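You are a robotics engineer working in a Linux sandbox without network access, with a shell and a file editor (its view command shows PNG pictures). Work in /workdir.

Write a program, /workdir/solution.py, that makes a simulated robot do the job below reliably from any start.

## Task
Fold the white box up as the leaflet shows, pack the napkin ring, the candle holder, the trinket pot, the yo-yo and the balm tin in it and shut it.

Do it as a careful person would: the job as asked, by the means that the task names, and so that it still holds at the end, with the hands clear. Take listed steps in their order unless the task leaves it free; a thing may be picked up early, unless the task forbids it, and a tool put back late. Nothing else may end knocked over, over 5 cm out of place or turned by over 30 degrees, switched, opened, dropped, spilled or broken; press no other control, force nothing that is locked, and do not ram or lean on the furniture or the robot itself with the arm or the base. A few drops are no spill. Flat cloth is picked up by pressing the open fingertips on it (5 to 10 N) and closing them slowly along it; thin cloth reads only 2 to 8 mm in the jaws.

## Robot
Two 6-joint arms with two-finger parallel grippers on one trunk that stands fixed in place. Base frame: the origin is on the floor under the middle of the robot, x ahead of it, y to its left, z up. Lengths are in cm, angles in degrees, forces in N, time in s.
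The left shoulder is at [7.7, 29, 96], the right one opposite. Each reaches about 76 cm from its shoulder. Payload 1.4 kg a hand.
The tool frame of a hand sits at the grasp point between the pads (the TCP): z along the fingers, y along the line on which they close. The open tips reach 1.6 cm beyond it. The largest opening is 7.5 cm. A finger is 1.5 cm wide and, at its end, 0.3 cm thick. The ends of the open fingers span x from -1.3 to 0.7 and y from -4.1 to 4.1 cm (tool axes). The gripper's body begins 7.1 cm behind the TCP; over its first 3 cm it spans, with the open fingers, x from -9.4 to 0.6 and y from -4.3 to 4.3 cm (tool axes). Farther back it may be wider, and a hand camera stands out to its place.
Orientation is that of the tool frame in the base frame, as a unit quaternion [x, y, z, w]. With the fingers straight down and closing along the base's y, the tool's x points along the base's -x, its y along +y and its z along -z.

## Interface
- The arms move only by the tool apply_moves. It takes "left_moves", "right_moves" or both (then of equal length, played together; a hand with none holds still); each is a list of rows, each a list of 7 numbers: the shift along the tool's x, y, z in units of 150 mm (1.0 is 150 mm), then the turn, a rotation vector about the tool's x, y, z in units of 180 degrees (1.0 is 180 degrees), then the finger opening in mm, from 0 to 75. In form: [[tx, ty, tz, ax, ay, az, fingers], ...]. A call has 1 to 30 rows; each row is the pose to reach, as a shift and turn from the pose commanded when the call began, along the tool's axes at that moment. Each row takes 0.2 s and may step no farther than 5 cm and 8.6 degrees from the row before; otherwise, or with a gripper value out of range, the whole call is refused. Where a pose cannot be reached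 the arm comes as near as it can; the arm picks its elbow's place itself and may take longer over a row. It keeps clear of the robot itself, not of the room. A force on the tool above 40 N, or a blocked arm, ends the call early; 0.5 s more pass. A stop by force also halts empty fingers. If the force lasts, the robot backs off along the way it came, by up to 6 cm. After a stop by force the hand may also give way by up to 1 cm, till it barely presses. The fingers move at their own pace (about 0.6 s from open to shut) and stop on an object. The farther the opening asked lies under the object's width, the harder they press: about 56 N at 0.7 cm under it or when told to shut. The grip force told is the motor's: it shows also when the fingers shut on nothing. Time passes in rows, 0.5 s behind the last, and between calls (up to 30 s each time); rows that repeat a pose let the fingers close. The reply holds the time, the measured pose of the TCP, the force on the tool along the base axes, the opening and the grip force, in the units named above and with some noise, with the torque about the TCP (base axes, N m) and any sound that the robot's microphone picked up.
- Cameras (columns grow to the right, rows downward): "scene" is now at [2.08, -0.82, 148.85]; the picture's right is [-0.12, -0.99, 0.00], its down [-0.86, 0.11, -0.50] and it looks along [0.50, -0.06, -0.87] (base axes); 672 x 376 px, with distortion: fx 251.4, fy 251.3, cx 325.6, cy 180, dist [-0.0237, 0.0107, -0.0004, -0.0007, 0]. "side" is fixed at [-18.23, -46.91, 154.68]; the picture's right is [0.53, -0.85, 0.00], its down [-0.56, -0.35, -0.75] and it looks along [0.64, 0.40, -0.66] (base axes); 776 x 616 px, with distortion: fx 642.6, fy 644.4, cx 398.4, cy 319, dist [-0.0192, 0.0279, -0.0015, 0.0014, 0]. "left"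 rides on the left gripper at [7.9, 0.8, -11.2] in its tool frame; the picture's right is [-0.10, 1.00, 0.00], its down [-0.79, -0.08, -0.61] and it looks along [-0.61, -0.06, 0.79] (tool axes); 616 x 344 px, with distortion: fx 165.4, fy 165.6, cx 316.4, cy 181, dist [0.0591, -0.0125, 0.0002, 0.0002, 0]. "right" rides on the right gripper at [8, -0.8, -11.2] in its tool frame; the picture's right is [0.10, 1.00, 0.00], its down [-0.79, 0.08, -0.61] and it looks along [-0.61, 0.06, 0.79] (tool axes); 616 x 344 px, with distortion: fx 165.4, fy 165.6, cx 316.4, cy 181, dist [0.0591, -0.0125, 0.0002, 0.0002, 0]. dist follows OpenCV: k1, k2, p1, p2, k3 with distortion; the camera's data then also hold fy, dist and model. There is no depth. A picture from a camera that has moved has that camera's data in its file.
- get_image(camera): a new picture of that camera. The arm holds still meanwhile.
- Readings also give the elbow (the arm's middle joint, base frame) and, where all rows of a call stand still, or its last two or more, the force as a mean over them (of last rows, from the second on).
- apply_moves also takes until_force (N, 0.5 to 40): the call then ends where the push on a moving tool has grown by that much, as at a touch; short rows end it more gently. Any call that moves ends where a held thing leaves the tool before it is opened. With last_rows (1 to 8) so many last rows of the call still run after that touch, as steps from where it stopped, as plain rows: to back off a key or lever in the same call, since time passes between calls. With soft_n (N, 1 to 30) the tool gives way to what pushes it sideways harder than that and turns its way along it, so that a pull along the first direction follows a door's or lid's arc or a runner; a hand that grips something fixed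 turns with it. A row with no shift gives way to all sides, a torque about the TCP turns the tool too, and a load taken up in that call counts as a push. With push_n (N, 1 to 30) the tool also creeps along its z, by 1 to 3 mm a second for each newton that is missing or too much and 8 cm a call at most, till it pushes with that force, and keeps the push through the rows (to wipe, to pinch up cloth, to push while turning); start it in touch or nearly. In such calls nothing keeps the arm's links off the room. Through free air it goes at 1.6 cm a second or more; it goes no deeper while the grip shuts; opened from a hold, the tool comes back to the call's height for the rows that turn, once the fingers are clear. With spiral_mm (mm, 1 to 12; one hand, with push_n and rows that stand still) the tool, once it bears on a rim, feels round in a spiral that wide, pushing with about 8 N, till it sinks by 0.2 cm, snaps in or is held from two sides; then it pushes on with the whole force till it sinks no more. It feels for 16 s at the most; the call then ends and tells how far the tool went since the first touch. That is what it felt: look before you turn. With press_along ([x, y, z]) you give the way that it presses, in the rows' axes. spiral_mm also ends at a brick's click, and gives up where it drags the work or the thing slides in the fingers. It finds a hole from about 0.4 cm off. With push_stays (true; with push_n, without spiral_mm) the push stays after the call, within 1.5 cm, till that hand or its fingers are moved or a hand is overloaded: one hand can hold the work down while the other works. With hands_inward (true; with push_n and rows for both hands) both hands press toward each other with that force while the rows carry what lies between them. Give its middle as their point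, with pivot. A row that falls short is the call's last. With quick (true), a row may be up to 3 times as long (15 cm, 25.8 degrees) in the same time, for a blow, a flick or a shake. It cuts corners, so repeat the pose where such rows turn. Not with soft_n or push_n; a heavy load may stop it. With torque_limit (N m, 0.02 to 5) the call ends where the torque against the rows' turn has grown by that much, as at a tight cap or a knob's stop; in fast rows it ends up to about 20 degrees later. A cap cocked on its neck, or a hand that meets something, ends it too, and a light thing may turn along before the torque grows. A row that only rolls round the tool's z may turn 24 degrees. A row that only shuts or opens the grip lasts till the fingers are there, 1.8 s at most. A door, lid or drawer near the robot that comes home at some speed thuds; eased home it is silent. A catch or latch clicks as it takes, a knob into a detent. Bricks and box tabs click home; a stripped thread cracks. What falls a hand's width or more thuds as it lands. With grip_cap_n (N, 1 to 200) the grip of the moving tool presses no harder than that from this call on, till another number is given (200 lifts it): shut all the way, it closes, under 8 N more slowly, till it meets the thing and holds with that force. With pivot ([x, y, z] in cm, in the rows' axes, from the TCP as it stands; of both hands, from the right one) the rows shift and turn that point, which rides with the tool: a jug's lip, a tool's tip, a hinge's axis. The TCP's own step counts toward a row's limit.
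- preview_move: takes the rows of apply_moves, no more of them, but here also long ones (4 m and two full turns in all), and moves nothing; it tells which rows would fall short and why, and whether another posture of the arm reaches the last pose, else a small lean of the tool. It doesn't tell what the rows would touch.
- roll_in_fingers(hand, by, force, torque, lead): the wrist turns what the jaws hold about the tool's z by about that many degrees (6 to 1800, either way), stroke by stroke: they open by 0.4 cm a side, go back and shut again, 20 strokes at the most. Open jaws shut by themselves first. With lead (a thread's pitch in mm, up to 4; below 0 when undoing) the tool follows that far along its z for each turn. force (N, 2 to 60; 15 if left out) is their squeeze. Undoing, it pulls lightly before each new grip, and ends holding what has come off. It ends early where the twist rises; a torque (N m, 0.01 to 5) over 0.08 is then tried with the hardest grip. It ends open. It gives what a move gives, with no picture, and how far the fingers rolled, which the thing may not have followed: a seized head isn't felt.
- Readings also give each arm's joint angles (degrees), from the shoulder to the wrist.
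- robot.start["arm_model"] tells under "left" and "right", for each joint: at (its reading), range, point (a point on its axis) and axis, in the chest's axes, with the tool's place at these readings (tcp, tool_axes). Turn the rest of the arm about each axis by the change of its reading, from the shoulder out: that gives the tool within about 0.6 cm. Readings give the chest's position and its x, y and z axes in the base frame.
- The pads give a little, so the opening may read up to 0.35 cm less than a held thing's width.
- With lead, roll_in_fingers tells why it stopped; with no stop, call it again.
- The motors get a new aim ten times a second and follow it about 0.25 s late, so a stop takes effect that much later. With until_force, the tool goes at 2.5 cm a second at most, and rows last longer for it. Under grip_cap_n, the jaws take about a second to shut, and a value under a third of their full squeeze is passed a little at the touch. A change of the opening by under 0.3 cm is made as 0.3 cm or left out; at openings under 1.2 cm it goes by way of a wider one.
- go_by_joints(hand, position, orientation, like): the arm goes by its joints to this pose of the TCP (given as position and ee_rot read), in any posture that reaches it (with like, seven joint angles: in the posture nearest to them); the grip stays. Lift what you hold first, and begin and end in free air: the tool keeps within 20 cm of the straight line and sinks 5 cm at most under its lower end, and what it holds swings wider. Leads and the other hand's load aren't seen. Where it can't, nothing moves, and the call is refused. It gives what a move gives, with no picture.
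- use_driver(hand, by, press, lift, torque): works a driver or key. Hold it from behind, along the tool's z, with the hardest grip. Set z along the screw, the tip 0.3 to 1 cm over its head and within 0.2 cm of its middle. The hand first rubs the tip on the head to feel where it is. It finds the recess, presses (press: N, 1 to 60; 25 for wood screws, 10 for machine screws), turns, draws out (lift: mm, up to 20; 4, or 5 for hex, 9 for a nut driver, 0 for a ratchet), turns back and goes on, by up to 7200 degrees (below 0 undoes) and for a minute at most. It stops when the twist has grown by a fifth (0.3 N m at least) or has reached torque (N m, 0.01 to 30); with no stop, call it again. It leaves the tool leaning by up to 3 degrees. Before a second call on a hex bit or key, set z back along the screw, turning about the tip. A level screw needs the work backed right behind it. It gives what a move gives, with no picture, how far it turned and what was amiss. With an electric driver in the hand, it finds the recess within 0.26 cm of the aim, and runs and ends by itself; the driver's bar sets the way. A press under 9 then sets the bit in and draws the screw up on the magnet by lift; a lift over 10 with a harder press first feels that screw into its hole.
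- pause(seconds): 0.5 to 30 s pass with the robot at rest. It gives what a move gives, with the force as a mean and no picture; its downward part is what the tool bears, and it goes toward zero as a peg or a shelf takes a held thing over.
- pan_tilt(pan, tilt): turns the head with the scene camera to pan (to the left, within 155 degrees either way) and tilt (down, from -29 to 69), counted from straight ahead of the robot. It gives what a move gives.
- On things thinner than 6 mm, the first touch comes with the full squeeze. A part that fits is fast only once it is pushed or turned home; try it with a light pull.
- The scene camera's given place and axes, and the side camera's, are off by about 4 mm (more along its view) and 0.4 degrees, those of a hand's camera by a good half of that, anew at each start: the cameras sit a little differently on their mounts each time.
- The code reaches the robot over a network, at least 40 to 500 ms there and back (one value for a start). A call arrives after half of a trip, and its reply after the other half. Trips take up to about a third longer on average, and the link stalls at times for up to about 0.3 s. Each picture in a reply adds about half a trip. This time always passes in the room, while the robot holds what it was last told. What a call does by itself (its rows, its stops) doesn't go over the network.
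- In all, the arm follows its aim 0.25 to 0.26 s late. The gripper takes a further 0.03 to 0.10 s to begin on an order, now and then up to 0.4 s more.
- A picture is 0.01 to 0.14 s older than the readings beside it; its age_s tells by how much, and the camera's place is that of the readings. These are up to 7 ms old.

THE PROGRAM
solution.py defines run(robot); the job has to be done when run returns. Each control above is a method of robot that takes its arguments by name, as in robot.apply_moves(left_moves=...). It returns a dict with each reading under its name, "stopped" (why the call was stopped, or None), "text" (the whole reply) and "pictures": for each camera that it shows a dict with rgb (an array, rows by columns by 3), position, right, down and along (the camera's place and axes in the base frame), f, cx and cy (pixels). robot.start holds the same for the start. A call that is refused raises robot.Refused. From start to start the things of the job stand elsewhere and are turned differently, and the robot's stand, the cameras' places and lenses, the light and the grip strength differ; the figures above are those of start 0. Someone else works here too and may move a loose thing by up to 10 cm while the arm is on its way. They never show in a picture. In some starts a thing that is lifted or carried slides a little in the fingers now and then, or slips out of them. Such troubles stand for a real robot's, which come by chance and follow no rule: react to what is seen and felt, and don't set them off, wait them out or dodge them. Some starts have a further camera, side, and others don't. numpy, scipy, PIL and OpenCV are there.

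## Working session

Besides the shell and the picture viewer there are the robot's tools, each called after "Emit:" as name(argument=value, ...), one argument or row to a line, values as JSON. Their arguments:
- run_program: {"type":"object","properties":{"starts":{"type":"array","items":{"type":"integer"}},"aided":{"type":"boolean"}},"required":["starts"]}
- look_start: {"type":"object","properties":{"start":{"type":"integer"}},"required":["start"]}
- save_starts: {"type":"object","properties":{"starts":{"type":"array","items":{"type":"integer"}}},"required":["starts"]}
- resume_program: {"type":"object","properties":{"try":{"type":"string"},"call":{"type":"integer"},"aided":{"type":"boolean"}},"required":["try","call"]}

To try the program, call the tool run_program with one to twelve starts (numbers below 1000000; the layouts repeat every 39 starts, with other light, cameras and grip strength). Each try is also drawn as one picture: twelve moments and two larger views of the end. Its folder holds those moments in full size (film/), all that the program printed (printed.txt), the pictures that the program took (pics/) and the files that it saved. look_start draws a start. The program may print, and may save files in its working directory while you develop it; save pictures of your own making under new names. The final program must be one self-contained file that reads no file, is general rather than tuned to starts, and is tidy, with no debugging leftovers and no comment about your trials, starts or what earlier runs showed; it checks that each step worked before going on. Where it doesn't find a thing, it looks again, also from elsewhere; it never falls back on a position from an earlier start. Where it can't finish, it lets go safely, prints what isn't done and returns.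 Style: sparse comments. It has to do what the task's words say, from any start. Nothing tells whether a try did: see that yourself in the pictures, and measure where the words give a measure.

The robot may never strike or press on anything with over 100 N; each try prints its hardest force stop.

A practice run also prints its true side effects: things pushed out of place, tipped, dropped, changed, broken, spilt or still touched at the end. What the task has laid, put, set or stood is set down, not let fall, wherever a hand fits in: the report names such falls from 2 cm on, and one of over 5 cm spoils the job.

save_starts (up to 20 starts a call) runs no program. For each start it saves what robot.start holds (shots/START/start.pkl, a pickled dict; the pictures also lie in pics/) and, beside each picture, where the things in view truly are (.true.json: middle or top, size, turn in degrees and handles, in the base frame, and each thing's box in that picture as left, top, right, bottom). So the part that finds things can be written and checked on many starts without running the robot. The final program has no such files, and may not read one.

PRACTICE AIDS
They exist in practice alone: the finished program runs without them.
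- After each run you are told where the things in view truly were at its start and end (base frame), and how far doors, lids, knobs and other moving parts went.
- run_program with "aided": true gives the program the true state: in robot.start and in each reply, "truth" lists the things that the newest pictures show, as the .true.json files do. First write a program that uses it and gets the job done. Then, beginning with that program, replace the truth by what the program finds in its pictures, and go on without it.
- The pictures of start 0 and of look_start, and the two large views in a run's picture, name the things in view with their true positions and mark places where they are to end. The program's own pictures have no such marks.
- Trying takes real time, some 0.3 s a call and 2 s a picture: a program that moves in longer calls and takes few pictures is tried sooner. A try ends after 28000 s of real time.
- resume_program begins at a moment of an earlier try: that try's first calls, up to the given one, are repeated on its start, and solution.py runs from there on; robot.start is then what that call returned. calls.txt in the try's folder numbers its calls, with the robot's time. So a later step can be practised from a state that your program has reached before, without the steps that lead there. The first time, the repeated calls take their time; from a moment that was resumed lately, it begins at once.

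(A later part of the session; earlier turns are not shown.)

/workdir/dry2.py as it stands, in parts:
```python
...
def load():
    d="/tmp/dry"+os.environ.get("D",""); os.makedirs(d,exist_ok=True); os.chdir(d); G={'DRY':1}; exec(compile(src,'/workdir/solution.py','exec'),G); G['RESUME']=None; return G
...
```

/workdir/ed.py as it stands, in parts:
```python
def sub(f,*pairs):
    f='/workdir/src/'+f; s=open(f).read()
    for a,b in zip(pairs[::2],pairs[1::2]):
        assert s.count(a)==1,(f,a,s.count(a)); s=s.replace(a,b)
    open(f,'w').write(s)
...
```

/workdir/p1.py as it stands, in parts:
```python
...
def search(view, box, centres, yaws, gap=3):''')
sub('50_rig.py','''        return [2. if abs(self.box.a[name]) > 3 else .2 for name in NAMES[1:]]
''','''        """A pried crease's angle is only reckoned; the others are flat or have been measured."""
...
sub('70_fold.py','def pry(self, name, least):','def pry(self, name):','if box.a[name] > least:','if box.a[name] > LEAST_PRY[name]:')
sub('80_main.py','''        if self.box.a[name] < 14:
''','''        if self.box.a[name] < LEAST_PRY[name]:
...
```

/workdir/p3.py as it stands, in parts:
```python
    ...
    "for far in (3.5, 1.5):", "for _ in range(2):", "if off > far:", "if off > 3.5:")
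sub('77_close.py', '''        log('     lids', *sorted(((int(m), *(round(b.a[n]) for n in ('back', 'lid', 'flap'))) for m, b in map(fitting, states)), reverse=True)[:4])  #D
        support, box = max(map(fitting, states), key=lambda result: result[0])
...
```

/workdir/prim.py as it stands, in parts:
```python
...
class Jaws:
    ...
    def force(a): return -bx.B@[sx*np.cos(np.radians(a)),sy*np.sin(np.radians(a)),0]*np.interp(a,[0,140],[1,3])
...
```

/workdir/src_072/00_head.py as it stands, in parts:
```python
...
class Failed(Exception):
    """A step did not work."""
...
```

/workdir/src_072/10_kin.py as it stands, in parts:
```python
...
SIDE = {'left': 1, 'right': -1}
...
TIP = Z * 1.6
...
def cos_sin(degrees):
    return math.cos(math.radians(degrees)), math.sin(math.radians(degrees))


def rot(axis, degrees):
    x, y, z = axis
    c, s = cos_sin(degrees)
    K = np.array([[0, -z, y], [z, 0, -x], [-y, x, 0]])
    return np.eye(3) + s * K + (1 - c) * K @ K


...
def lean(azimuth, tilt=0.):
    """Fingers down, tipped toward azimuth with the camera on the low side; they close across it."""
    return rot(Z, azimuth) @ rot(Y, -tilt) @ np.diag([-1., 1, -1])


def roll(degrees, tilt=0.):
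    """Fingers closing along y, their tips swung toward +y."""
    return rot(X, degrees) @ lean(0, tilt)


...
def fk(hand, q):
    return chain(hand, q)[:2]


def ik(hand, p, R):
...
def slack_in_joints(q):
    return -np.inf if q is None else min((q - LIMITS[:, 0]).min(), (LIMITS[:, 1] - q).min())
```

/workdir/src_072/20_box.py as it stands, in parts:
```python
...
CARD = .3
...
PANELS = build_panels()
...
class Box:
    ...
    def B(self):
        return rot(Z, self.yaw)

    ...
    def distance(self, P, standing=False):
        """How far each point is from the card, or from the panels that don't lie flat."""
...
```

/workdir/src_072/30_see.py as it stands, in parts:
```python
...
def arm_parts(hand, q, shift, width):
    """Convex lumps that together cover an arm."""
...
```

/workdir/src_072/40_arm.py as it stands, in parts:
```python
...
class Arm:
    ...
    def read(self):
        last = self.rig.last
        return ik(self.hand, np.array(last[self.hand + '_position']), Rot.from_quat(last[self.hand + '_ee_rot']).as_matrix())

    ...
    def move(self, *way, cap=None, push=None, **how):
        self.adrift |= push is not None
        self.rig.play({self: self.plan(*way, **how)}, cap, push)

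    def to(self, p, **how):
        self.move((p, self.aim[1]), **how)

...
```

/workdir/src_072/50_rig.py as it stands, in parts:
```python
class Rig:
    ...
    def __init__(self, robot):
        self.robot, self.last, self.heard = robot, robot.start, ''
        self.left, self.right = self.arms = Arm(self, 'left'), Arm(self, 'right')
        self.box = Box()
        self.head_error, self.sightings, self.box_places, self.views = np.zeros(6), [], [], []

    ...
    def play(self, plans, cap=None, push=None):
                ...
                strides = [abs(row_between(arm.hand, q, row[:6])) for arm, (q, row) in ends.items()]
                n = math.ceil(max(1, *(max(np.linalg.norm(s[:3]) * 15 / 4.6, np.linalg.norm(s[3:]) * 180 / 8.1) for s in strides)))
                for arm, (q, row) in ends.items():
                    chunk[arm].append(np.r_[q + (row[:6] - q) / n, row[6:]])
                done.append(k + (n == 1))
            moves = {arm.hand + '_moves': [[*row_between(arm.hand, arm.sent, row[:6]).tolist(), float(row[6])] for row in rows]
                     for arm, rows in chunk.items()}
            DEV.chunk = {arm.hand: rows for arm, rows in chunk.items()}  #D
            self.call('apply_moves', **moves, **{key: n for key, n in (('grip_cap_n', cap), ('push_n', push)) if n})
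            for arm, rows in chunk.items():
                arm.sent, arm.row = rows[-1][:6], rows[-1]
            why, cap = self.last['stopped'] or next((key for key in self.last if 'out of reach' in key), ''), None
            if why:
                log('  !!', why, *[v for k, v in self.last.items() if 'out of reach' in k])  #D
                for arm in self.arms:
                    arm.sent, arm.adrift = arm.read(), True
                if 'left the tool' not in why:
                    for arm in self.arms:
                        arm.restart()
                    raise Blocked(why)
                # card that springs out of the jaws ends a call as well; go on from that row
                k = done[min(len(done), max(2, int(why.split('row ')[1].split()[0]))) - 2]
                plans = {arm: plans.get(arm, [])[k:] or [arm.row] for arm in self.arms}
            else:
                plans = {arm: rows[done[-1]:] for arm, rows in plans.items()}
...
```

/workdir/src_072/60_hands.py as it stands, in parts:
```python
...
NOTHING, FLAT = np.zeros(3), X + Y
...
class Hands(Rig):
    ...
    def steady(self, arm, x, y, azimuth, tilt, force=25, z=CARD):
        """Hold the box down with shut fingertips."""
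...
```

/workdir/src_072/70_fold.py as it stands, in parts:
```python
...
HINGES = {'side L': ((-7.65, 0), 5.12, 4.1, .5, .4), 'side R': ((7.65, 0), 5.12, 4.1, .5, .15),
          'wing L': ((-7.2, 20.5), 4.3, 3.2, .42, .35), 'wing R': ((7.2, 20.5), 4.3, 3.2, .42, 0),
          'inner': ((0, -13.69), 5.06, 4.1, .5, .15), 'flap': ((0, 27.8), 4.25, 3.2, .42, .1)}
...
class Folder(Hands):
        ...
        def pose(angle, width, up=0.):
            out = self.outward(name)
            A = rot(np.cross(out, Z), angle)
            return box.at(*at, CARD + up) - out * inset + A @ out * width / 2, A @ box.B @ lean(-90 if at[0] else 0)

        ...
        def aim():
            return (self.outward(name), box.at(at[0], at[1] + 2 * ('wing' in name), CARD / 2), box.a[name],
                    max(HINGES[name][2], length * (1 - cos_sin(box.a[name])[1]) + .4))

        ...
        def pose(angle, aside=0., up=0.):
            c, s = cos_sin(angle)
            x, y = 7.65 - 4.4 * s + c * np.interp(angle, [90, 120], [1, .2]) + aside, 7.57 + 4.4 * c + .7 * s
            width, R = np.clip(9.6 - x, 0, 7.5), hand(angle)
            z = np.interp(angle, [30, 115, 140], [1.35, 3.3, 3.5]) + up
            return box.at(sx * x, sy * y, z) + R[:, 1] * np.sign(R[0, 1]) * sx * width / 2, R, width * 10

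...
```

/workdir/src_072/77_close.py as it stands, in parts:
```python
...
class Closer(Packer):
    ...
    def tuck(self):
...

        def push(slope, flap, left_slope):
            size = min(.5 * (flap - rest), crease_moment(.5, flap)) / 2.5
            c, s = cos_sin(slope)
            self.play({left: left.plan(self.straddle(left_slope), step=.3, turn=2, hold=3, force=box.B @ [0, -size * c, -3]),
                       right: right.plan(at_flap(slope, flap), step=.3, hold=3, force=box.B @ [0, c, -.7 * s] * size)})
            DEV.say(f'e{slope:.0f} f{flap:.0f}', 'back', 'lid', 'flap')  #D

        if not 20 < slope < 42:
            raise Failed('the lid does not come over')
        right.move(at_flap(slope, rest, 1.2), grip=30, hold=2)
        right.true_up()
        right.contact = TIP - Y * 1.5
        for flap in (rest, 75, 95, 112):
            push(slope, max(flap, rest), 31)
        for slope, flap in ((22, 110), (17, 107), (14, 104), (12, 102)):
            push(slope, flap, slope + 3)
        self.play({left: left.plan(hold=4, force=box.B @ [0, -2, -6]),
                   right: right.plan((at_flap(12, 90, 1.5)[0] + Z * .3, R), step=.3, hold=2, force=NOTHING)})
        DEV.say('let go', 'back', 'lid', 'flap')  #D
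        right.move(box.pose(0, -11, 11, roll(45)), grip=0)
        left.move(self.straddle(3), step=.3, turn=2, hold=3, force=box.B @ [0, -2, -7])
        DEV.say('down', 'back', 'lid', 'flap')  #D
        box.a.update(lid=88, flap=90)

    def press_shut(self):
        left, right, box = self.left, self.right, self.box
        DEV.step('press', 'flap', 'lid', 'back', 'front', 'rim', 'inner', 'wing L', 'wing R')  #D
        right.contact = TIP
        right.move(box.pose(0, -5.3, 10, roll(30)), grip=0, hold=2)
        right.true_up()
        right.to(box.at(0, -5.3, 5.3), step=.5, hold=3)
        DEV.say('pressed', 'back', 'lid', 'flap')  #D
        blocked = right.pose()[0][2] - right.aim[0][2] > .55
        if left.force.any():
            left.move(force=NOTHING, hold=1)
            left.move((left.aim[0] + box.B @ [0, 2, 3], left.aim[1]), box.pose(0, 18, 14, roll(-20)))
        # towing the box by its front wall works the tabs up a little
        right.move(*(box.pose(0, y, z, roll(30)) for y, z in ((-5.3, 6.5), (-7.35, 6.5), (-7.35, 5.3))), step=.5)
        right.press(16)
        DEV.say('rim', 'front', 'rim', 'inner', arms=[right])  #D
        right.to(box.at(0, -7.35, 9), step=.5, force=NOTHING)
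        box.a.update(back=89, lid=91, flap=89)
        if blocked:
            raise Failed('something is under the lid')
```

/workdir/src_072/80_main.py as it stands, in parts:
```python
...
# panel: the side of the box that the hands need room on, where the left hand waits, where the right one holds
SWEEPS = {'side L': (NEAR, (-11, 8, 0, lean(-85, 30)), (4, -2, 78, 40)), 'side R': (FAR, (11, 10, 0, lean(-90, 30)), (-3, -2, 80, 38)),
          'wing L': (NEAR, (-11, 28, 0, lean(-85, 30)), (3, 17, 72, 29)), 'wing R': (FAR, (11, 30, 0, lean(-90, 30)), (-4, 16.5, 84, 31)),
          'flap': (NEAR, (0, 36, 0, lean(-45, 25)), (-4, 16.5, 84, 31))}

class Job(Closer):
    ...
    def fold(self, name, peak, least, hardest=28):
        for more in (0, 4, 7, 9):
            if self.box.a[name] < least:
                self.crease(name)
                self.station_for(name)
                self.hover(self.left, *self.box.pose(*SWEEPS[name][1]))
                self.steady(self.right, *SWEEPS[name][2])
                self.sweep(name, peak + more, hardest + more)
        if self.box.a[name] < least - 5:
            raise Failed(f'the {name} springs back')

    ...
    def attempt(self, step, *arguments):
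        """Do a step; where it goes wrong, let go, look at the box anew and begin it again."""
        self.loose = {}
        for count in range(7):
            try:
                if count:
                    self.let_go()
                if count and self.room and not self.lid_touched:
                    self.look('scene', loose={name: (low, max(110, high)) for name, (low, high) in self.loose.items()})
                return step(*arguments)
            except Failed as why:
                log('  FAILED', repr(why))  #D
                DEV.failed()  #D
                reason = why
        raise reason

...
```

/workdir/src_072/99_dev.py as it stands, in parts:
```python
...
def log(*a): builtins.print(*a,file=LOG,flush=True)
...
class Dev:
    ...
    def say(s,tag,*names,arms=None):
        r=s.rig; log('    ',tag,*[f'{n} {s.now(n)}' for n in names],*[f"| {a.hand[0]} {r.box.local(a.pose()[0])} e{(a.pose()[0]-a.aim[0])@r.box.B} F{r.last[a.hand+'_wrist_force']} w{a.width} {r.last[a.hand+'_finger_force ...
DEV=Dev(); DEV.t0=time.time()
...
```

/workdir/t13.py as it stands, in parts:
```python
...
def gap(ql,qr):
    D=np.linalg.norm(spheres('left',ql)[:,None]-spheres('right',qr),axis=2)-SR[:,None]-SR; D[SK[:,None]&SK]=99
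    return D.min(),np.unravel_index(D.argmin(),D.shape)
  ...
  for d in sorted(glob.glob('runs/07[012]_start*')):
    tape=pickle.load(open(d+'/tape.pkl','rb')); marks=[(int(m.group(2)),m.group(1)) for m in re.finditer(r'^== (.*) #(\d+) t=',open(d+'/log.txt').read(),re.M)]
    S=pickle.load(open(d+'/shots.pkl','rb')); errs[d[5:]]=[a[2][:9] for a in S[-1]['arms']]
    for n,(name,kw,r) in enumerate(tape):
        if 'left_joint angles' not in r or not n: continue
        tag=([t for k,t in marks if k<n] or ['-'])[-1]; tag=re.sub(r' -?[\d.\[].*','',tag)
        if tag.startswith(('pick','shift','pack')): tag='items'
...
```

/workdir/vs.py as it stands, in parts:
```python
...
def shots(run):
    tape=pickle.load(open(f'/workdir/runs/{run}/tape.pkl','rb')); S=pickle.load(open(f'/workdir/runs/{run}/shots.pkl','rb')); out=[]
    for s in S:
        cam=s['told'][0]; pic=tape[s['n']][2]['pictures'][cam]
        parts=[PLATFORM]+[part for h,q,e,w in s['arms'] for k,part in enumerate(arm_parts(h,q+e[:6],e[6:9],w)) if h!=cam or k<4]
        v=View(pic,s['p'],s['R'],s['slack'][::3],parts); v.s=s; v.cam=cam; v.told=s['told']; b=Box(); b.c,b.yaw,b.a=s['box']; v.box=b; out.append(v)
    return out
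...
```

```bash
cd /workdir; cat > t16.py <<'EOF'
# gaps of every run's poses under other layouts' arm errors
from t13 import *
errs={}; seqs={}
for d in sorted(glob.glob('runs/06[5-9]_start*')+glob.glob('runs/07[0-9]_start*')):
    if not glob.glob(d+'/tape.pkl'): continue
    S=pickle.load(open(d+'/shots.pkl','rb')); st=int(d.split('start')[1])
    E={a[0]:a[2][:9] for a in S[-1]['arms']}; errs[st%39]=E
    if d[5:8]>='071':
        tape=pickle.load(open(d+'/tape.pkl','rb')); marks=[(int(m.group(2)),m.group(1)) for m in re.finditer(r'^== (.*) #(\d+) t=',open(d+'/log.txt').read(),re.M)]
        seq=[]
        for n,(name,kw,r) in enumerate(tape):
            if 'left_joint angles' not in r or not n or name!='apply_moves': continue
            tag=([t for k,t in marks if k<n] or ['-'])[-1]; tag=re.sub(r' -?[\d.\[].*','',tag) if not tag.startswith('steady') else tag
            if tag.startswith(('pick','shift','pack','learn','surv','-')): continue
            P={}
            for h in SIDE:
                p,R=fk(h,np.delete(r[h+'_joint angles'],2)+E[h][:6]); P[h]=p+E[h][6:9],R
            seq.append((tag,P))
        seqs[d[5:]]=seq
pickle.dump((errs,seqs),open('gaps.pkl','wb'))
print(len(errs),sorted(set(range(39))-set(errs)))
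for k in sorted(errs): print(k,errs[k]['left'],errs[k]['right'])
EOF
python3 t16.py
```

```text
39 []
0 [-1.31 -0.51  1.13  0.74 -1.04 -3.84  0.29 -0.04 -0.05] [ 1.33  0.31 -0.07 -2.74  0.52 -4.31 -0.49  0.17  0.28]
1 [-1.56 -0.79  1.94  1.35  1.36  4.3   0.49  0.19  0.12] [ 0.47  0.33  0.39 -1.83 -2.65 -1.19 -0.33 -0.2   0.35]
2 [ 0.07 -0.5   0.97  0.27 -0.71  0.49 -0.06  0.03 -0.12] [-0.45  0.43  0.16  3.49  0.31 -1.44  0.24 -0.04  0.17]
3 [ 0.61 -0.95  1.97 -0.64  3.03  1.27  0.17  0.07 -0.02] [ 0.24 -0.07  0.45 -0.71 -0.08  1.6  -0.06 -0.04  0.15]
4 [-0.29 -0.52  1.02 -1.02 -0.4  -1.43 -0.07  0.08 -0.11] [ 0.16  0.37 -0.38  1.16  0.29  0.93  0.04 -0.06 -0.  ]
5 [-0.33 -0.35  1.78  1.51  1.06  0.26  0.25 -0.08  0.17] [ 0.97  0.19  0.42  0.61  1.92 -0.88 -0.13  0.07  0.16]
6 [ 0.17 -0.37  0.65 -0.1  -0.72 -5.64 -0.24 -0.07 -0.12] [-0.66  0.74 -0.19  3.53  0.44 -2.76  0.41  0.05  0.22]
7 [-0.26 -0.45  1.39 -0.51 -1.3   0.92  0.09  0.17  0.14] [-0.68  0.48  0.46  0.17 -1.77 -4.12 -0.11 -0.18  0.19]
8 [-0.31 -0.5   1.33  1.11 -0.78  3.62  0.14  0.26 -0.05] [-0.49  0.49 -0.03  1.86 -0.22  1.85 -0.07 -0.22  0.06]
9 [ 0.08 -0.53  1.5   0.41  1.21  1.86  0.21  0.16  0.03] [ 0.25  0.16  0.77  0.09 -0.23 -1.63 -0.14 -0.07  0.28]
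10 [-0.77 -0.71  1.61  1.28  0.05  2.59  0.14  0.04 -0.07] [ 0.71  0.25  0.42 -0.05  0.49 -1.97 -0.16 -0.    0.27]
11 [-0.59 -0.57  0.69 -4.17 -2.65  4.27 -0.23  0.18  0.  ] [-0.45  0.09  0.19 -1.84  0.48 -1.98  0.05 -0.2   0.21]
12 [-1.14 -0.38  1.19  0.91 -0.24  2.53  0.36  0.13 -0.1 ] [ 0.54  0.44  0.17 -2.16 -1.66 -2.37 -0.37 -0.11  0.25]
13 [-0.75 -0.53  1.6   1.56 -0.76  1.48  0.3   0.35  0.05] [-0.08  0.64 -0.05  1.73 -2.01 -1.04 -0.1  -0.31  0.18]
14 [ 0.35 -0.67  1.17 -2.43 -1.01  1.22 -0.1  -0.09  0.06] [-0.48  0.92 -0.2   1.87  2.39  0.69  0.22  0.09  0.21]
15 [ 1.69 -0.68  0.99 -2.29 -1.66  0.86 -0.4   0.37 -0.17] [-1.9   0.12  0.46  6.77 -0.53  2.64  0.65 -0.37 -0.01]
16 [-0.98 -0.68  1.33  0.8  -0.21  3.71  0.36  0.47 -0.19] [ 0.75 -0.13 -0.14 -1.89 -1.54  2.27 -0.27 -0.49  0.16]
17 [-0.6  -0.33  0.89  1.31 -0.75  0.59  0.2   0.08 -0.14] [ 0.47  0.43 -0.3   0.54  1.43 -3.51 -0.09  0.02  0.09]
18 [ 2.11 -0.79  0.81 -5.14  1.51 -0.23 -0.64  0.16 -0.04] [-1.16  0.42 -0.    1.98  1.69 -0.86  0.36 -0.04  0.17]
19 [ 0.5  -0.66  1.36  1.25  2.15 -0.66  0.14  0.07 -0.22] [-0.33  0.56  0.5   3.07 -0.14  3.32  0.07 -0.08  0.19]
20 [ 0.69 -0.89  1.49 -1.    0.04  3.72 -0.22  0.19 -0.1 ] [-1.5   0.61 -0.15  4.39 -1.27 -4.11  0.41 -0.24  0.09]
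21 [ 0.87 -0.63  0.99 -4.17  1.42  1.41 -0.3   0.02  0.03] [-0.41  0.44 -0.05 -0.38  1.25 -0.55  0.14 -0.04  0.28]
22 [-0.73 -0.22  1.3   2.55 -1.25  1.25  0.28 -0.06 -0.06] [-0.34  0.98 -0.    3.46 -0.38 -2.2  -0.03  0.03  0.15]
23 [-0.41 -0.08  1.03  2.15 -0.91  2.49  0.21  0.15 -0.05] [-0.43  0.19  0.63  2.74 -0.8  -1.12  0.02 -0.13  0.17]
24 [ 0.4  -0.56  0.88 -1.23  1.4   0.63 -0.08 -0.14 -0.13] [ 0.6   0.4  -0.17  0.81  2.26 -4.01  0.05  0.23  0.08]
25 [-1.54 -0.26  1.19  1.42  1.41 -1.08  0.47  0.08 -0.02] [ 1.6   0.35 -0.26 -3.68  0.14 -0.08 -0.53 -0.13  0.24]
26 [-0.02 -0.51  1.28 -1.05 -0.42 -2.63  0.07  0.05  0.07] [-0.22  0.34  0.28  0.4   0.65  1.38 -0.11 -0.08  0.17]
27 [ 1.23 -0.61  1.41 -0.66  1.98 -2.36 -0.08 -0.06  0.02] [-0.4   0.66 -0.2   3.4   1.57 -1.13  0.28  0.12  0.02]
28 [-0.37 -0.48  1.34  0.75  0.9   2.15  0.16  0.07  0.  ] [ 1.4   0.1   0.04  0.87  3.55  2.67 -0.08 -0.02  0.13]
29 [-0.17 -0.75  1.39 -1.57 -2.36 -3.67 -0.11 -0.04  0.02] [-0.81  0.91 -0.37  3.48  0.58 -0.45  0.29 -0.02  0.1 ]
30 [ 1.57 -0.62  0.76 -4.7   0.19 -0.54 -0.6   0.19  0.02] [-1.58  0.45  0.98  0.74 -0.35 -0.66  0.37 -0.19  0.37]
31 [ 1.14 -0.57  0.8  -1.65  1.25  0.07 -0.21 -0.01 -0.09] [-0.65  0.45  0.34  1.87  0.8  -1.41  0.29  0.08  0.2 ]
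32 [-0.27 -0.41  1.63  0.91  0.46 -1.48  0.23 -0.24  0.01] [ 1.69  0.05  0.43  0.38  4.38 -0.46 -0.16  0.27  0.18]
33 [-1.89 -0.68  1.83  0.61  0.6  -2.21  0.45 -0.05  0.04] [ 1.5   0.28 -0.07 -4.   -0.54  0.73 -0.62  0.06  0.2 ]
34 [-3.   -0.36  0.85 -0.21 -3.2  -2.46  0.34  0.39 -0.1 ] [ 1.96 -0.46 -0.88 -7.12  1.17  0.16 -1.48 -0.37  0.21]
35 [-0.98 -0.37  0.91 -1.01 -2.02  1.73  0.14  0.23 -0.11] [-0.39  0.38  0.34 -0.79 -1.76 -1.72 -0.07 -0.21  0.18]
36 [ 0.26 -0.34  0.9  -0.23 -0.22  3.65  0.05  0.15 -0.05] [-0.65  0.63 -0.13  1.44 -0.73 -5.91  0.1  -0.08  0.23]
37 [-0.24 -0.36  0.82  1.28  1.45  2.09  0.23 -0.32 -0.19] [ 1.41  0.42  0.03  0.55  4.06 -3.61 -0.16  0.3   0.28]
38 [-0.08 -0.92  1.73 -2.15 -3.08  0.23 -0.12  0.34  0.11] [-0.9   0.35 -0.    3.74  1.52  1.51  0.32 -0.32  0.03]
```

```bash
cd /workdir; cat > t17.py <<'EOF'
from t13 import *
errs,seqs=pickle.load(open('gaps.pkl','rb'))
def rd(h,P,e):
    q=ik(h,P[0]-e[6:9],P[1]); return None if q is None else q-e[:6]
if __name__=='__main__':
  out={}
  for run in list(seqs)[::3]:
    for tag,P in seqs[run]:
        if np.linalg.norm(P['left'][0]-P['right'][0])>30: continue
        for k in (34,33,25,0,12,16,15,18,30,32,28,37):
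            q=[rd(h,P[h],errs[k][h]) for h in SIDE]
            if q[0] is None or q[1] is None: continue
            g,ij=gap(*q); o=out.setdefault(tag,{})
            if g<o.get(k,(99,))[0]: o[k]=(round(g,1),(int(ij[0]),int(ij[1])),run)
  for tag,o in out.items():
    v=sorted((x[0],k,x[1]) for k,x in o.items())
    if v[0][0]<3: print(f'{tag:26}',*[f'{a}{c}@{b}' for a,b,c in v[:4]],'median',v[len(v)//2][0])
EOF
python3 t17.py
```

```text
sweep side R               0.2(3, 1)@34 2.0(3, 1)@25 2.0(3, 1)@33 2.7(3, 1)@0 median 3.4
ease side R                2.1(0, 3)@15 3.6(0, 3)@30 3.9(1, 3)@16 4.2(0, 3)@18 median 4.6
seat                       1.7(3, 1)@34 3.3(3, 1)@25 3.3(3, 1)@33 3.5(3, 1)@16 median 4.4
sweep wing L               2.7(3, 2)@15 3.4(3, 1)@34 3.8(3, 1)@16 3.9(3, 2)@30 median 4.3
sweep wing R               1.0(3, 1)@34 2.7(3, 1)@25 2.7(3, 1)@33 3.2(3, 1)@16 median 3.9
```

```bash
cd /workdir; cat > t18.py <<'EOF'
from t17 import *
def left_pose(box,name,angle,tilt=31):
    at,length,r,_,_=HINGES[name]; out=box.B@np.cross(Z,PANELS[name][2]); crease=box.at(at[0],at[1]+2*('wing' in name),CARD/2)
    c,s=cos_sin(angle); v=r-.3
    return crease+out*(v*c+.45*s)+Z*(v*s-.45*c), rot(np.cross(Z,out),18)@box.B@lean(-90,tilt)
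def tq(h,p,R,e):
    q=ik(h,p-R@TIP-e[6:9],R); return None if q is None else q-e[:6]
def ev(name,places,hold,tilt=31):
    G=[];S=[];C=[]
    for x,y in places:
        box=Box(); box.c=np.array([x,y,74.]); 
        if name=='side R': box.a.update({'side L':86,'inner':30,'front ear L':-35,'back ear L':-35})
        else: box.a.update({'side L':90,'side R':90,'front':90,'rim':90,'inner':90,'back ear L':88,'back ear R':88,'front ear L':90,'front ear R':90,'wing L':93,'flap':19})
        pr=box.pose(hold[0],hold[1],CARD+.7*cos_sin(hold[3])[1],lean(*hold[2:]))
        q0=tq('right',*pr,np.zeros(9)); P=np.concatenate(arm_parts('right',q0,np.zeros(3),0)[:6]); C.append(box.distance(P,standing=True).min())
        for k in errs:
            qr=tq('right',*pr,errs[k]['right'])
            for a in (130,145,159 if 'side' in name else 174):
                ql=tq('left',*left_pose(box,name,a,tilt),errs[k]['left'])
                G.append((round(gap(ql,qr)[0],1),k)); S.append((slack_in_joints(ql),slack_in_joints(qr)))
    G.sort(); return G[0],[g for g in G if g[1]!=G[0][1]][0],'slack',np.min(S,0).round(0),'box',round(min(C),1)
for hold in [(-3,-2,80,38),(-4,-2,80,38),(-3,-3,80,38),(-3,-2,70,38),(-3,-2,90,38),(-3,-2,80,42),(-3,-2,80,45),(-4,-2.5,76,42),(-4,-2.5,84,42)]:
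    print('side R',hold,*ev('side R',[(38.5,21),(40.5,18),(35,18)],hold))
for t in (35,38): print('tilt',t,*ev('side R',[(38.5,21),(40.5,18),(35,18)],(-3,-2,80,38),t))
for hold in [(-4,16.5,84,31),(-4,15.5,84,31),(-5,16.5,84,31),(-4,16.5,74,31),(-4,16.5,94,31),(-4,16.5,84,35),(-4,15.5,84,33),(-4,15,84,29)]:
    print('wing R',hold,*ev('wing R',[(38.5,-1.5),(40.5,-1.5),(35,-1.5)],hold))
for t in (35,38): print('tilt',t,*ev('wing R',[(38.5,-1.5),(40.5,-1.5),(35,-1.5)],(-4,16.5,84,31),t))
EOF
python3 t18.py; sed -n 150,262p src/70_fold.py
```

```text
side R (-3, -2, 80, 38) (np.float64(0.9), 34) (np.float64(2.9), 25) slack [11. 49.] box 1.1
side R (-4, -2, 80, 38) (np.float64(1.5), 34) (np.float64(3.5), 25) slack [11. 51.] box 0.6
side R (-3, -3, 80, 38) (np.float64(1.4), 34) (np.float64(3.3), 25) slack [11. 52.] box 0.8
side R (-3, -2, 70, 38) (np.float64(1.7), 34) (np.float64(3.8), 25) slack [11. 52.] box 0.8
side R (-3, -2, 90, 38) (np.float64(0.0), 34) (np.float64(1.8), 25) slack [11. 44.] box 1.2
side R (-3, -2, 80, 42) (np.float64(1.6), 34) (np.float64(3.5), 25) slack [11. 55.] box 0.1
side R (-3, -2, 80, 45) (np.float64(2.2), 34) (np.float64(4.0), 25) slack [11. 59.] box 0.0
side R (-4, -2.5, 76, 42) (np.float64(2.8), 34) (np.float64(4.8), 25) slack [11. 60.] box -0.1
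side R (-4, -2.5, 84, 42) (np.float64(2.0), 34) (np.float64(3.9), 25) slack [11. 57.] box -0.1
tilt 35 (np.float64(1.3), 34) (np.float64(3.2), 25) slack [12. 49.] box 1.1
tilt 38 (np.float64(1.5), 34) (np.float64(3.4), 25) slack [13. 49.] box 1.1
wing R (-4, 16.5, 84, 31) (np.float64(2.4), 34) (np.float64(4.3), 25) slack [10. 46.] box 1.0
wing R (-4, 15.5, 84, 31) (np.float64(3.0), 34) (np.float64(4.8), 25) slack [10. 50.] box 1.0
wing R (-5, 16.5, 84, 31) (np.float64(3.0), 34) (np.float64(4.9), 25) slack [10. 49.] box 0.1
wing R (-4, 16.5, 74, 31) (np.float64(3.0), 34) (np.float64(5.0), 25) slack [10. 50.] box 1.1
wing R (-4, 16.5, 94, 31) (np.float64(1.7), 34) (np.float64(3.5), 25) slack [10. 42.] box 1.5
wing R (-4, 16.5, 84, 35) (np.float64(3.3), 34) (np.float64(5.1), 25) slack [10. 53.] box 0.9
wing R (-4, 15.5, 84, 33) (np.float64(3.5), 34) (np.float64(5.2), 25) slack [10. 53.] box 0.9
wing R (-4, 15, 84, 29) (np.float64(2.9), 34) (np.float64(4.6), 25) slack [10. 48.] box 1.2
tilt 35 (np.float64(2.8), 34) (np.float64(4.6), 25) slack [10. 46.] box 1.0
tilt 38 (np.float64(3.1), 34) (np.float64(4.9), 25) slack [11. 46.] box 1.0
        self.hover(arm, box.at(sx * 9, sy * 11, 1), hand(0), grip=0)
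        self.check_box(arm.hand, loose={name: (-60, 110)})
        angle = box.a[name] - 22
        arm.move(pose(angle, 1.3, 5.5), pose(angle, 1.3), pose(angle), step=2, hold=1, cap=200)
        for end in (40, 100, 140):
            if end > angle:
                c, s = cos_sin(end)
                arm.move(*map(pose, np.linspace(angle, end, int((end - angle) / 8) + 2)[1:]),
                         force=-box.B @ [sx * c, sy * s, 0] * (1 + end / 70), hold=1)
                angle = end
                DEV.say(end, name, PANELS[name][0], arms=[arm])  #D
        arm.move(*map(pinch, (4, 3.3, 2.7, 2.1, gap)), force=NOTHING, hold=3)
        DEV.say('pinch', name, PANELS[name][0], arms=[arm])  #D
        arm.move(*(pinch(*v) for v in ((2.5, 7.8), (3.5, 7.6), (4.5, 7.5), (5.5, 7.5, 3.8), (6, 7.5, 4.5), (6, 7.5, 5.5), (6, 7.5, 7.5))))
        box.a[name] = 88
        self.hover(arm, box.at(sx * 4, sy * 8, 1), hand(0), grip=75, height=11)
        self.look(arm.hand, loose={name: (-60, 110)})

    def ease_out(self, name):
        """A side wall that leans in would stand in the way of the front wall's top."""
        arm, box, sx, R = self.right, self.box, 1 if name.endswith('R') else -1, lean(80, 43)
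        DEV.step('ease ' + name, name)  #D
        for far in (7.2, 7.45, 7.7):
            if box.a[name] > 89.7:
                self.hover(arm, *box.pose(sx * 5.3, -3.2, 4.3, R), grip=0, height=10.5)
                arm.move(box.pose(sx * 5.3, -3.2, 4.3, R), step=1.5, hold=2)
                arm.true_up()
                arm.to(box.at(.33 + sx * far, -3.2, 4.1), step=.5, hold=2)
                DEV.say('out', name, arms=[arm])  #D
                arm.to(box.at(sx * 5.3, -3.2, 4.3), step=.7)
                self.look_at_sides()

    def look_at_sides(self):
        self.hover(self.right, *self.box.pose(0, -9, 0, lean(85, 40)), height=11)
        self.look('right', loose={'side L': (70, 96), 'side R': (70, 96)})

    def roll_front(self):
        """Scoop up the front wall and roll its inner half down over the ears; the jaws end up pinching both."""
        arm, box, x = self.right, self.box, -2.3
        DEV.step('front', 'front', 'rim', 'inner', 'front ear L', 'front ear R')  #D

        def pose(front, over, r, swing, width):
            R = box.B @ roll(swing, 40)
            p = box.on('inner', x, -13.69 - r, -.2, front=front, rim=over / 2, inner=over / 2)
            return p - R[:, 1] * (width / 2 + .25 * np.clip((110 - over) / 40, 0, 1)), R, width * 10

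        def behind(y, z, swing=60, width=7.5):
            R = box.B @ roll(swing, 40)
            return box.at(x, y, z) + R[:, 1] * width / 2, R, width * 10

        flat = box.a['front'] < 20
        self.hover(arm, *(box.pose(x, -20.5, 0, roll(30, 40)) if flat else behind(-17, 1.8)[:2]), grip=0 if flat else 75)
        self.check_box('right', loose={'front': (-4, 100), 'inner': (0, 125)})
        if flat:
            if box.a['inner'] < LEAST_PRY['inner'] - 2:
                raise Failed('the inner wall lies too flat')
            arm.move(box.pose(x, -20.5, 1.9, roll(30, 40)), step=2, hold=2, cap=200)
            arm.true_up()
            arm.move(box.pose(x, -20.5, 1.3, roll(30, 40)), box.pose(x, -18, 1.3, roll(30, 40)), step=.7)
            stages = [(0, 28, 3.9, 30, 0, 0), (14, 48, 3.5, 30, 0, 0), (45, 52, 3.3, 32, 2, 0), (80, 50, 3.2, 38, 5.3, 0),
                      (90, 85, 3.4, 35, 6.2, 0), (90, 110, 3.6, 25, 5.2, 0), (90, 135, 3.6, 12, 3.7, 0)]
        else:
            # once it has been rolled it stands half up, and is caught from behind
            arm.move(behind(-17, 1.8), step=2, hold=2, cap=200)
            arm.true_up()
            arm.move(behind(-11, 2), step=.8)
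            arm.move(behind(-8.1, 3.4, 60, 6.3), step=.5, hold=2, cap=12, force=box.B @ Y * 6)
            arm.move(*(behind(*v) for v in np.linspace((-8.1, 3.4, 60, 6.3), (-8.1, 3, 42, 5), 7)[1:]), hold=2, force=box.B @ Y * 7)
            stages = [(90, 85, 3.4, 42, 5, 7), (90, 110, 3.6, 27, 4.7, 5), (90, 135, 3.6, 12, 3.7, 0)]
        for a, b in zip(stages, stages[1:]):
            arm.move(*(pose(*v) for v in np.linspace(a[:5], b[:5], 6)[1:]), hold=2, cap=12, force=box.B @ Y * b[5])
            DEV.say(b, 'front', 'rim', 'inner', arms=[arm])  #D
        arm.move((*box.pose(x, -6.6, 2.8, roll(5, 40)), 37), (*box.pose(x, -7.1, 2.7, roll(2, 40)), 0),
                 box.pose(x, -7.6, 2.6, roll(0, 40)), step=.2, hold=6)
        DEV.say('shut', 'front', 'rim', 'inner', arms=[arm])  #D
        if not .5 < arm.width < 3.3:
            raise Failed('the front wall does not roll over')

    def seat_tabs(self):
        """Press on the front wall's top while the jaws ease and squeeze it, till the tabs click home."""
        left, right, box, x, R = self.left, self.right, self.box, -2.3, rot(Y, 4) @ lean(-90, 4)
        DEV.step('seat', 'front', 'rim', 'inner', 'front ear L', 'front ear R')  #D
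        self.heard = ''
        right.to(box.at(x, -7.4, 2.5), grip=14, hold=5, cap=200)
        left.move(force=NOTHING, hold=1)
        left.move(*((box.at(*p), left.aim[1]) for p in ((1.2, 5.3, 5), (4, 7.5, 8.5), (7, 5, 9.5))),
                  box.pose(7, 4, 9.5, R), box.pose(5.6, -7.35, 7.2, R), hold=2)
        left.true_up()
        left.to(box.at(5.6, -7.35, 5.6), step=.3)
        left.press(26, hold=4)
        DEV.say('press', 'front', 'rim', 'inner')  #D
        for _ in range(5):
            clicked = self.heard.count('click') >= 2
            left.press(3, hold=2)
            right.to(box.at(x, -7.6, 2.2), grip=8.5, hold=6)
            DEV.say('close', 'front', 'rim', 'inner')  #D
            left.press(30, hold=4)
            DEV.say('press', 'front', 'rim', 'inner')  #D
            right.move(grip=12.5, hold=6)
            DEV.say('ease', 'front', 'rim', 'inner')  #D
            if clicked:
                break
        left.move(force=NOTHING, hold=1)
        left.move(box.pose(5.6, -7.35, 7.5, R), box.pose(7, 4, 11, R))
        if 'click' not in self.heard:
            raise Failed('the tabs did not click')
        self.locked, self.loose = True, {}
        box.a.update({name: 90 for name in ('front', 'rim', 'inner', 'side L', 'side R', 'front ear L', 'front ear R')})
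        right.move(grip=35, hold=4)
        DEV.say('open', 'front', 'rim', 'inner')  #D
        self.rise(right, 10)
```

```bash
cd /workdir; cat > p4.py <<'EOF'
from ed import *
sub('80_main.py', "(-3, -2, 80, 38)),", "(-3, -2.5, 72, 38)),",
 "(11, 30, 0, lean(-90, 30)), (-4, 16.5, 84, 31)),", "(11, 30, 0, lean(-90, 30)), (-4, 16, 76, 31)),",
 "(0, 36, 0, lean(-45, 25)), (-4, 16.5, 84, 31))}", "(0, 36, 0, lean(-45, 25)), (-4, 16, 76, 31))}",
 "                self.steady(self.right, *SWEEPS[name][2])\n",
 "                self.steady(self.right, *np.subtract(SWEEPS[name][2], np.multiply([0, 1.2, 8, 0], self.crowded)))\n")
sub('50_rig.py', "        self.robot, self.last, self.heard = robot, robot.start, ''\n",
 "        self.robot, self.last, self.heard, self.crowded = robot, robot.start, '', 0\n",
 "                for arm in self.arms:\n                    arm.sent, arm.adrift = arm.read(), True\n",
 "                self.crowded = min(2, self.crowded + ('the other arm' in self.last['text']))\n                for arm in self.arms:\n                    arm.sent, arm.adrift = arm.read(), True\n")
sub('80_main.py', "        self.loose = {}\n        for count in range(7):", "        self.loose, self.crowded = {}, 0\n        for count in range(7):")
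sub('77_close.py', "        def push(slope, flap, left_slope):", "        def push(slope, flap, left_slope, down=0):",
 "force=box.B @ [0, c, -.7 * s] * size)})", "force=box.B @ [0, c, -.7 * s] * size - Z * down)})",
 """        for slope, flap in ((22, 110), (17, 107), (14, 104), (12, 102)):
            push(slope, flap, slope + 3)
""", """        for stage in ((22, 110, 25, 1), (17, 107, 20, 2), (14, 104, 16, 3), (12, 102, 13, 3)):
            push(*stage)
""",
 """        right.to(box.at(0, -5.3, 5.3), step=.5, hold=3)
        DEV.say('pressed', 'back', 'lid', 'flap')  #D
        blocked = right.pose()[0][2] - right.aim[0][2] > .55
        if left.force.any():
            left.move(force=NOTHING, hold=1)
            left.move((left.aim[0] + box.B @ [0, 2, 3], left.aim[1]), box.pose(0, 18, 14, roll(-20)))
""", """        for z in (8.8, 8, 7.2, 6.5, 5.9, 5.3):
            right.to(box.at(0, -5.3, z), step=.5, hold=2)
            DEV.say(f'z{z}', 'back', 'lid', 'flap', arms=[right])  #D
            blocked = right.pose()[0][2] - right.aim[0][2] > .55
            if blocked:
                right.to(box.at(0, -5.3, 12), step=1)
                break
        DEV.say('pressed', 'back', 'lid', 'flap')  #D
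        if left.force.any():
            left.move(force=NOTHING, hold=1)
            left.move((left.aim[0] + box.B @ [0, 2, 3], left.aim[1]), box.pose(0, 18, 14, roll(-20)))
        if blocked:
            raise Failed('something is under the lid')
""", """        box.a.update(back=89, lid=91, flap=89)
        if blocked:
            raise Failed('something is under the lid')
""", """        box.a.update(back=89, lid=91, flap=89)
""")
EOF
python3 p4.py && grep -n "text" src/50_rig.py; python3 - <<'EOF'
import pickle
t=pickle.load(open('/workdir/runs/072_start73/tape.pkl','rb'))
for n,(a,k,r) in enumerate(t):
    if any('out of reach' in x for x in r): print(n,r['text'][:900]); break
EOF
grep -n "def apply_moves\|'text'" dry3.py harness.py | head; cat build.sh
```

```text
37:                self.crowded = min(2, self.crowded + ('the other arm' in self.last['text']))
282 time_s: 504.4
left_position: [44.21, 20.48, 78.54]
left_ee_rot: [0.645, 0.707, -0.287, 0.042]
left_wrist_force: [8.3, -1.1, 1.5]
left_torque: [-0.07, 0.01, -0.05]
left_width: 0.0
left_finger_force: 45.0
left_joint angles: [7.5, 54.3, 0.0, 72.9, 69.4, 60.3, -81.7]
left_elbow: [29.2, 27.01, 111.4]
left hand out of reach, approached as far as the arm can: row 2 (row 2: the arm would meet the other arm; short by 0.3 cm and 0.0 degrees)
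right_position: [37.0, 14.94, 73.11]
right_ee_rot: [-0.598, 0.755, 0.2, 0.18]
right_wrist_force: [-4.6, -8.0, 27.9]
right_torque: [0.39, -0.38, 0.02]
right_width: 0.0
right_finger_force: 44.4
right_joint angles: [51.8, 62.4, 0.0, 69.9, 21.3, 72.9, -20.9]
right_elbow: [21.69, -10.01, 108.2]
left joints allow a turn about the tool's z of: [0.0, -200.0]
chest position: [-0.05, -0.03, 95.99]
chest axes: [[1.0, 0.0, 0.0004], [0.0, 1.0, 0.0004], [-0.0004, -0.0004, 1
#!/bin/bash
# build.sh [extra.py|-] [try tapeidx]   dev build;  build.sh final
cd /workdir
if [ "$1" = final ]; then cat src/[0-8]*.py | grep -v '#D$' > solution.py; exit; fi
cat src/[0-8]*.py > solution.py
if [ -n "$1" ] && [ "$1" != - ]; then cat $1 >> solution.py; fi
if [ -n "$2" ]; then echo "RESUME=('$2',$3)" >> solution.py; else echo "RESUME=None" >> solution.py; fi
cat src/99_dev.py >> solution.py
```

```bash
cd /workdir; ./build.sh && time python3 dry3.py 15 34 2 2>&1 | tail -8; grep -c . /tmp/dry/log.txt; grep -n "FAILED\|Trace" /tmp/dry/log.txt | head
```

```text
15 dry ok, t= 1267 shifts 3 drags 9
34 dry ok, t= 968 shifts 3 drags 1
2 dry ok, t= 1007 shifts 3 drags 1
238
real	0m12.733s
user	0m12.720s
sys	0m0.112s
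```

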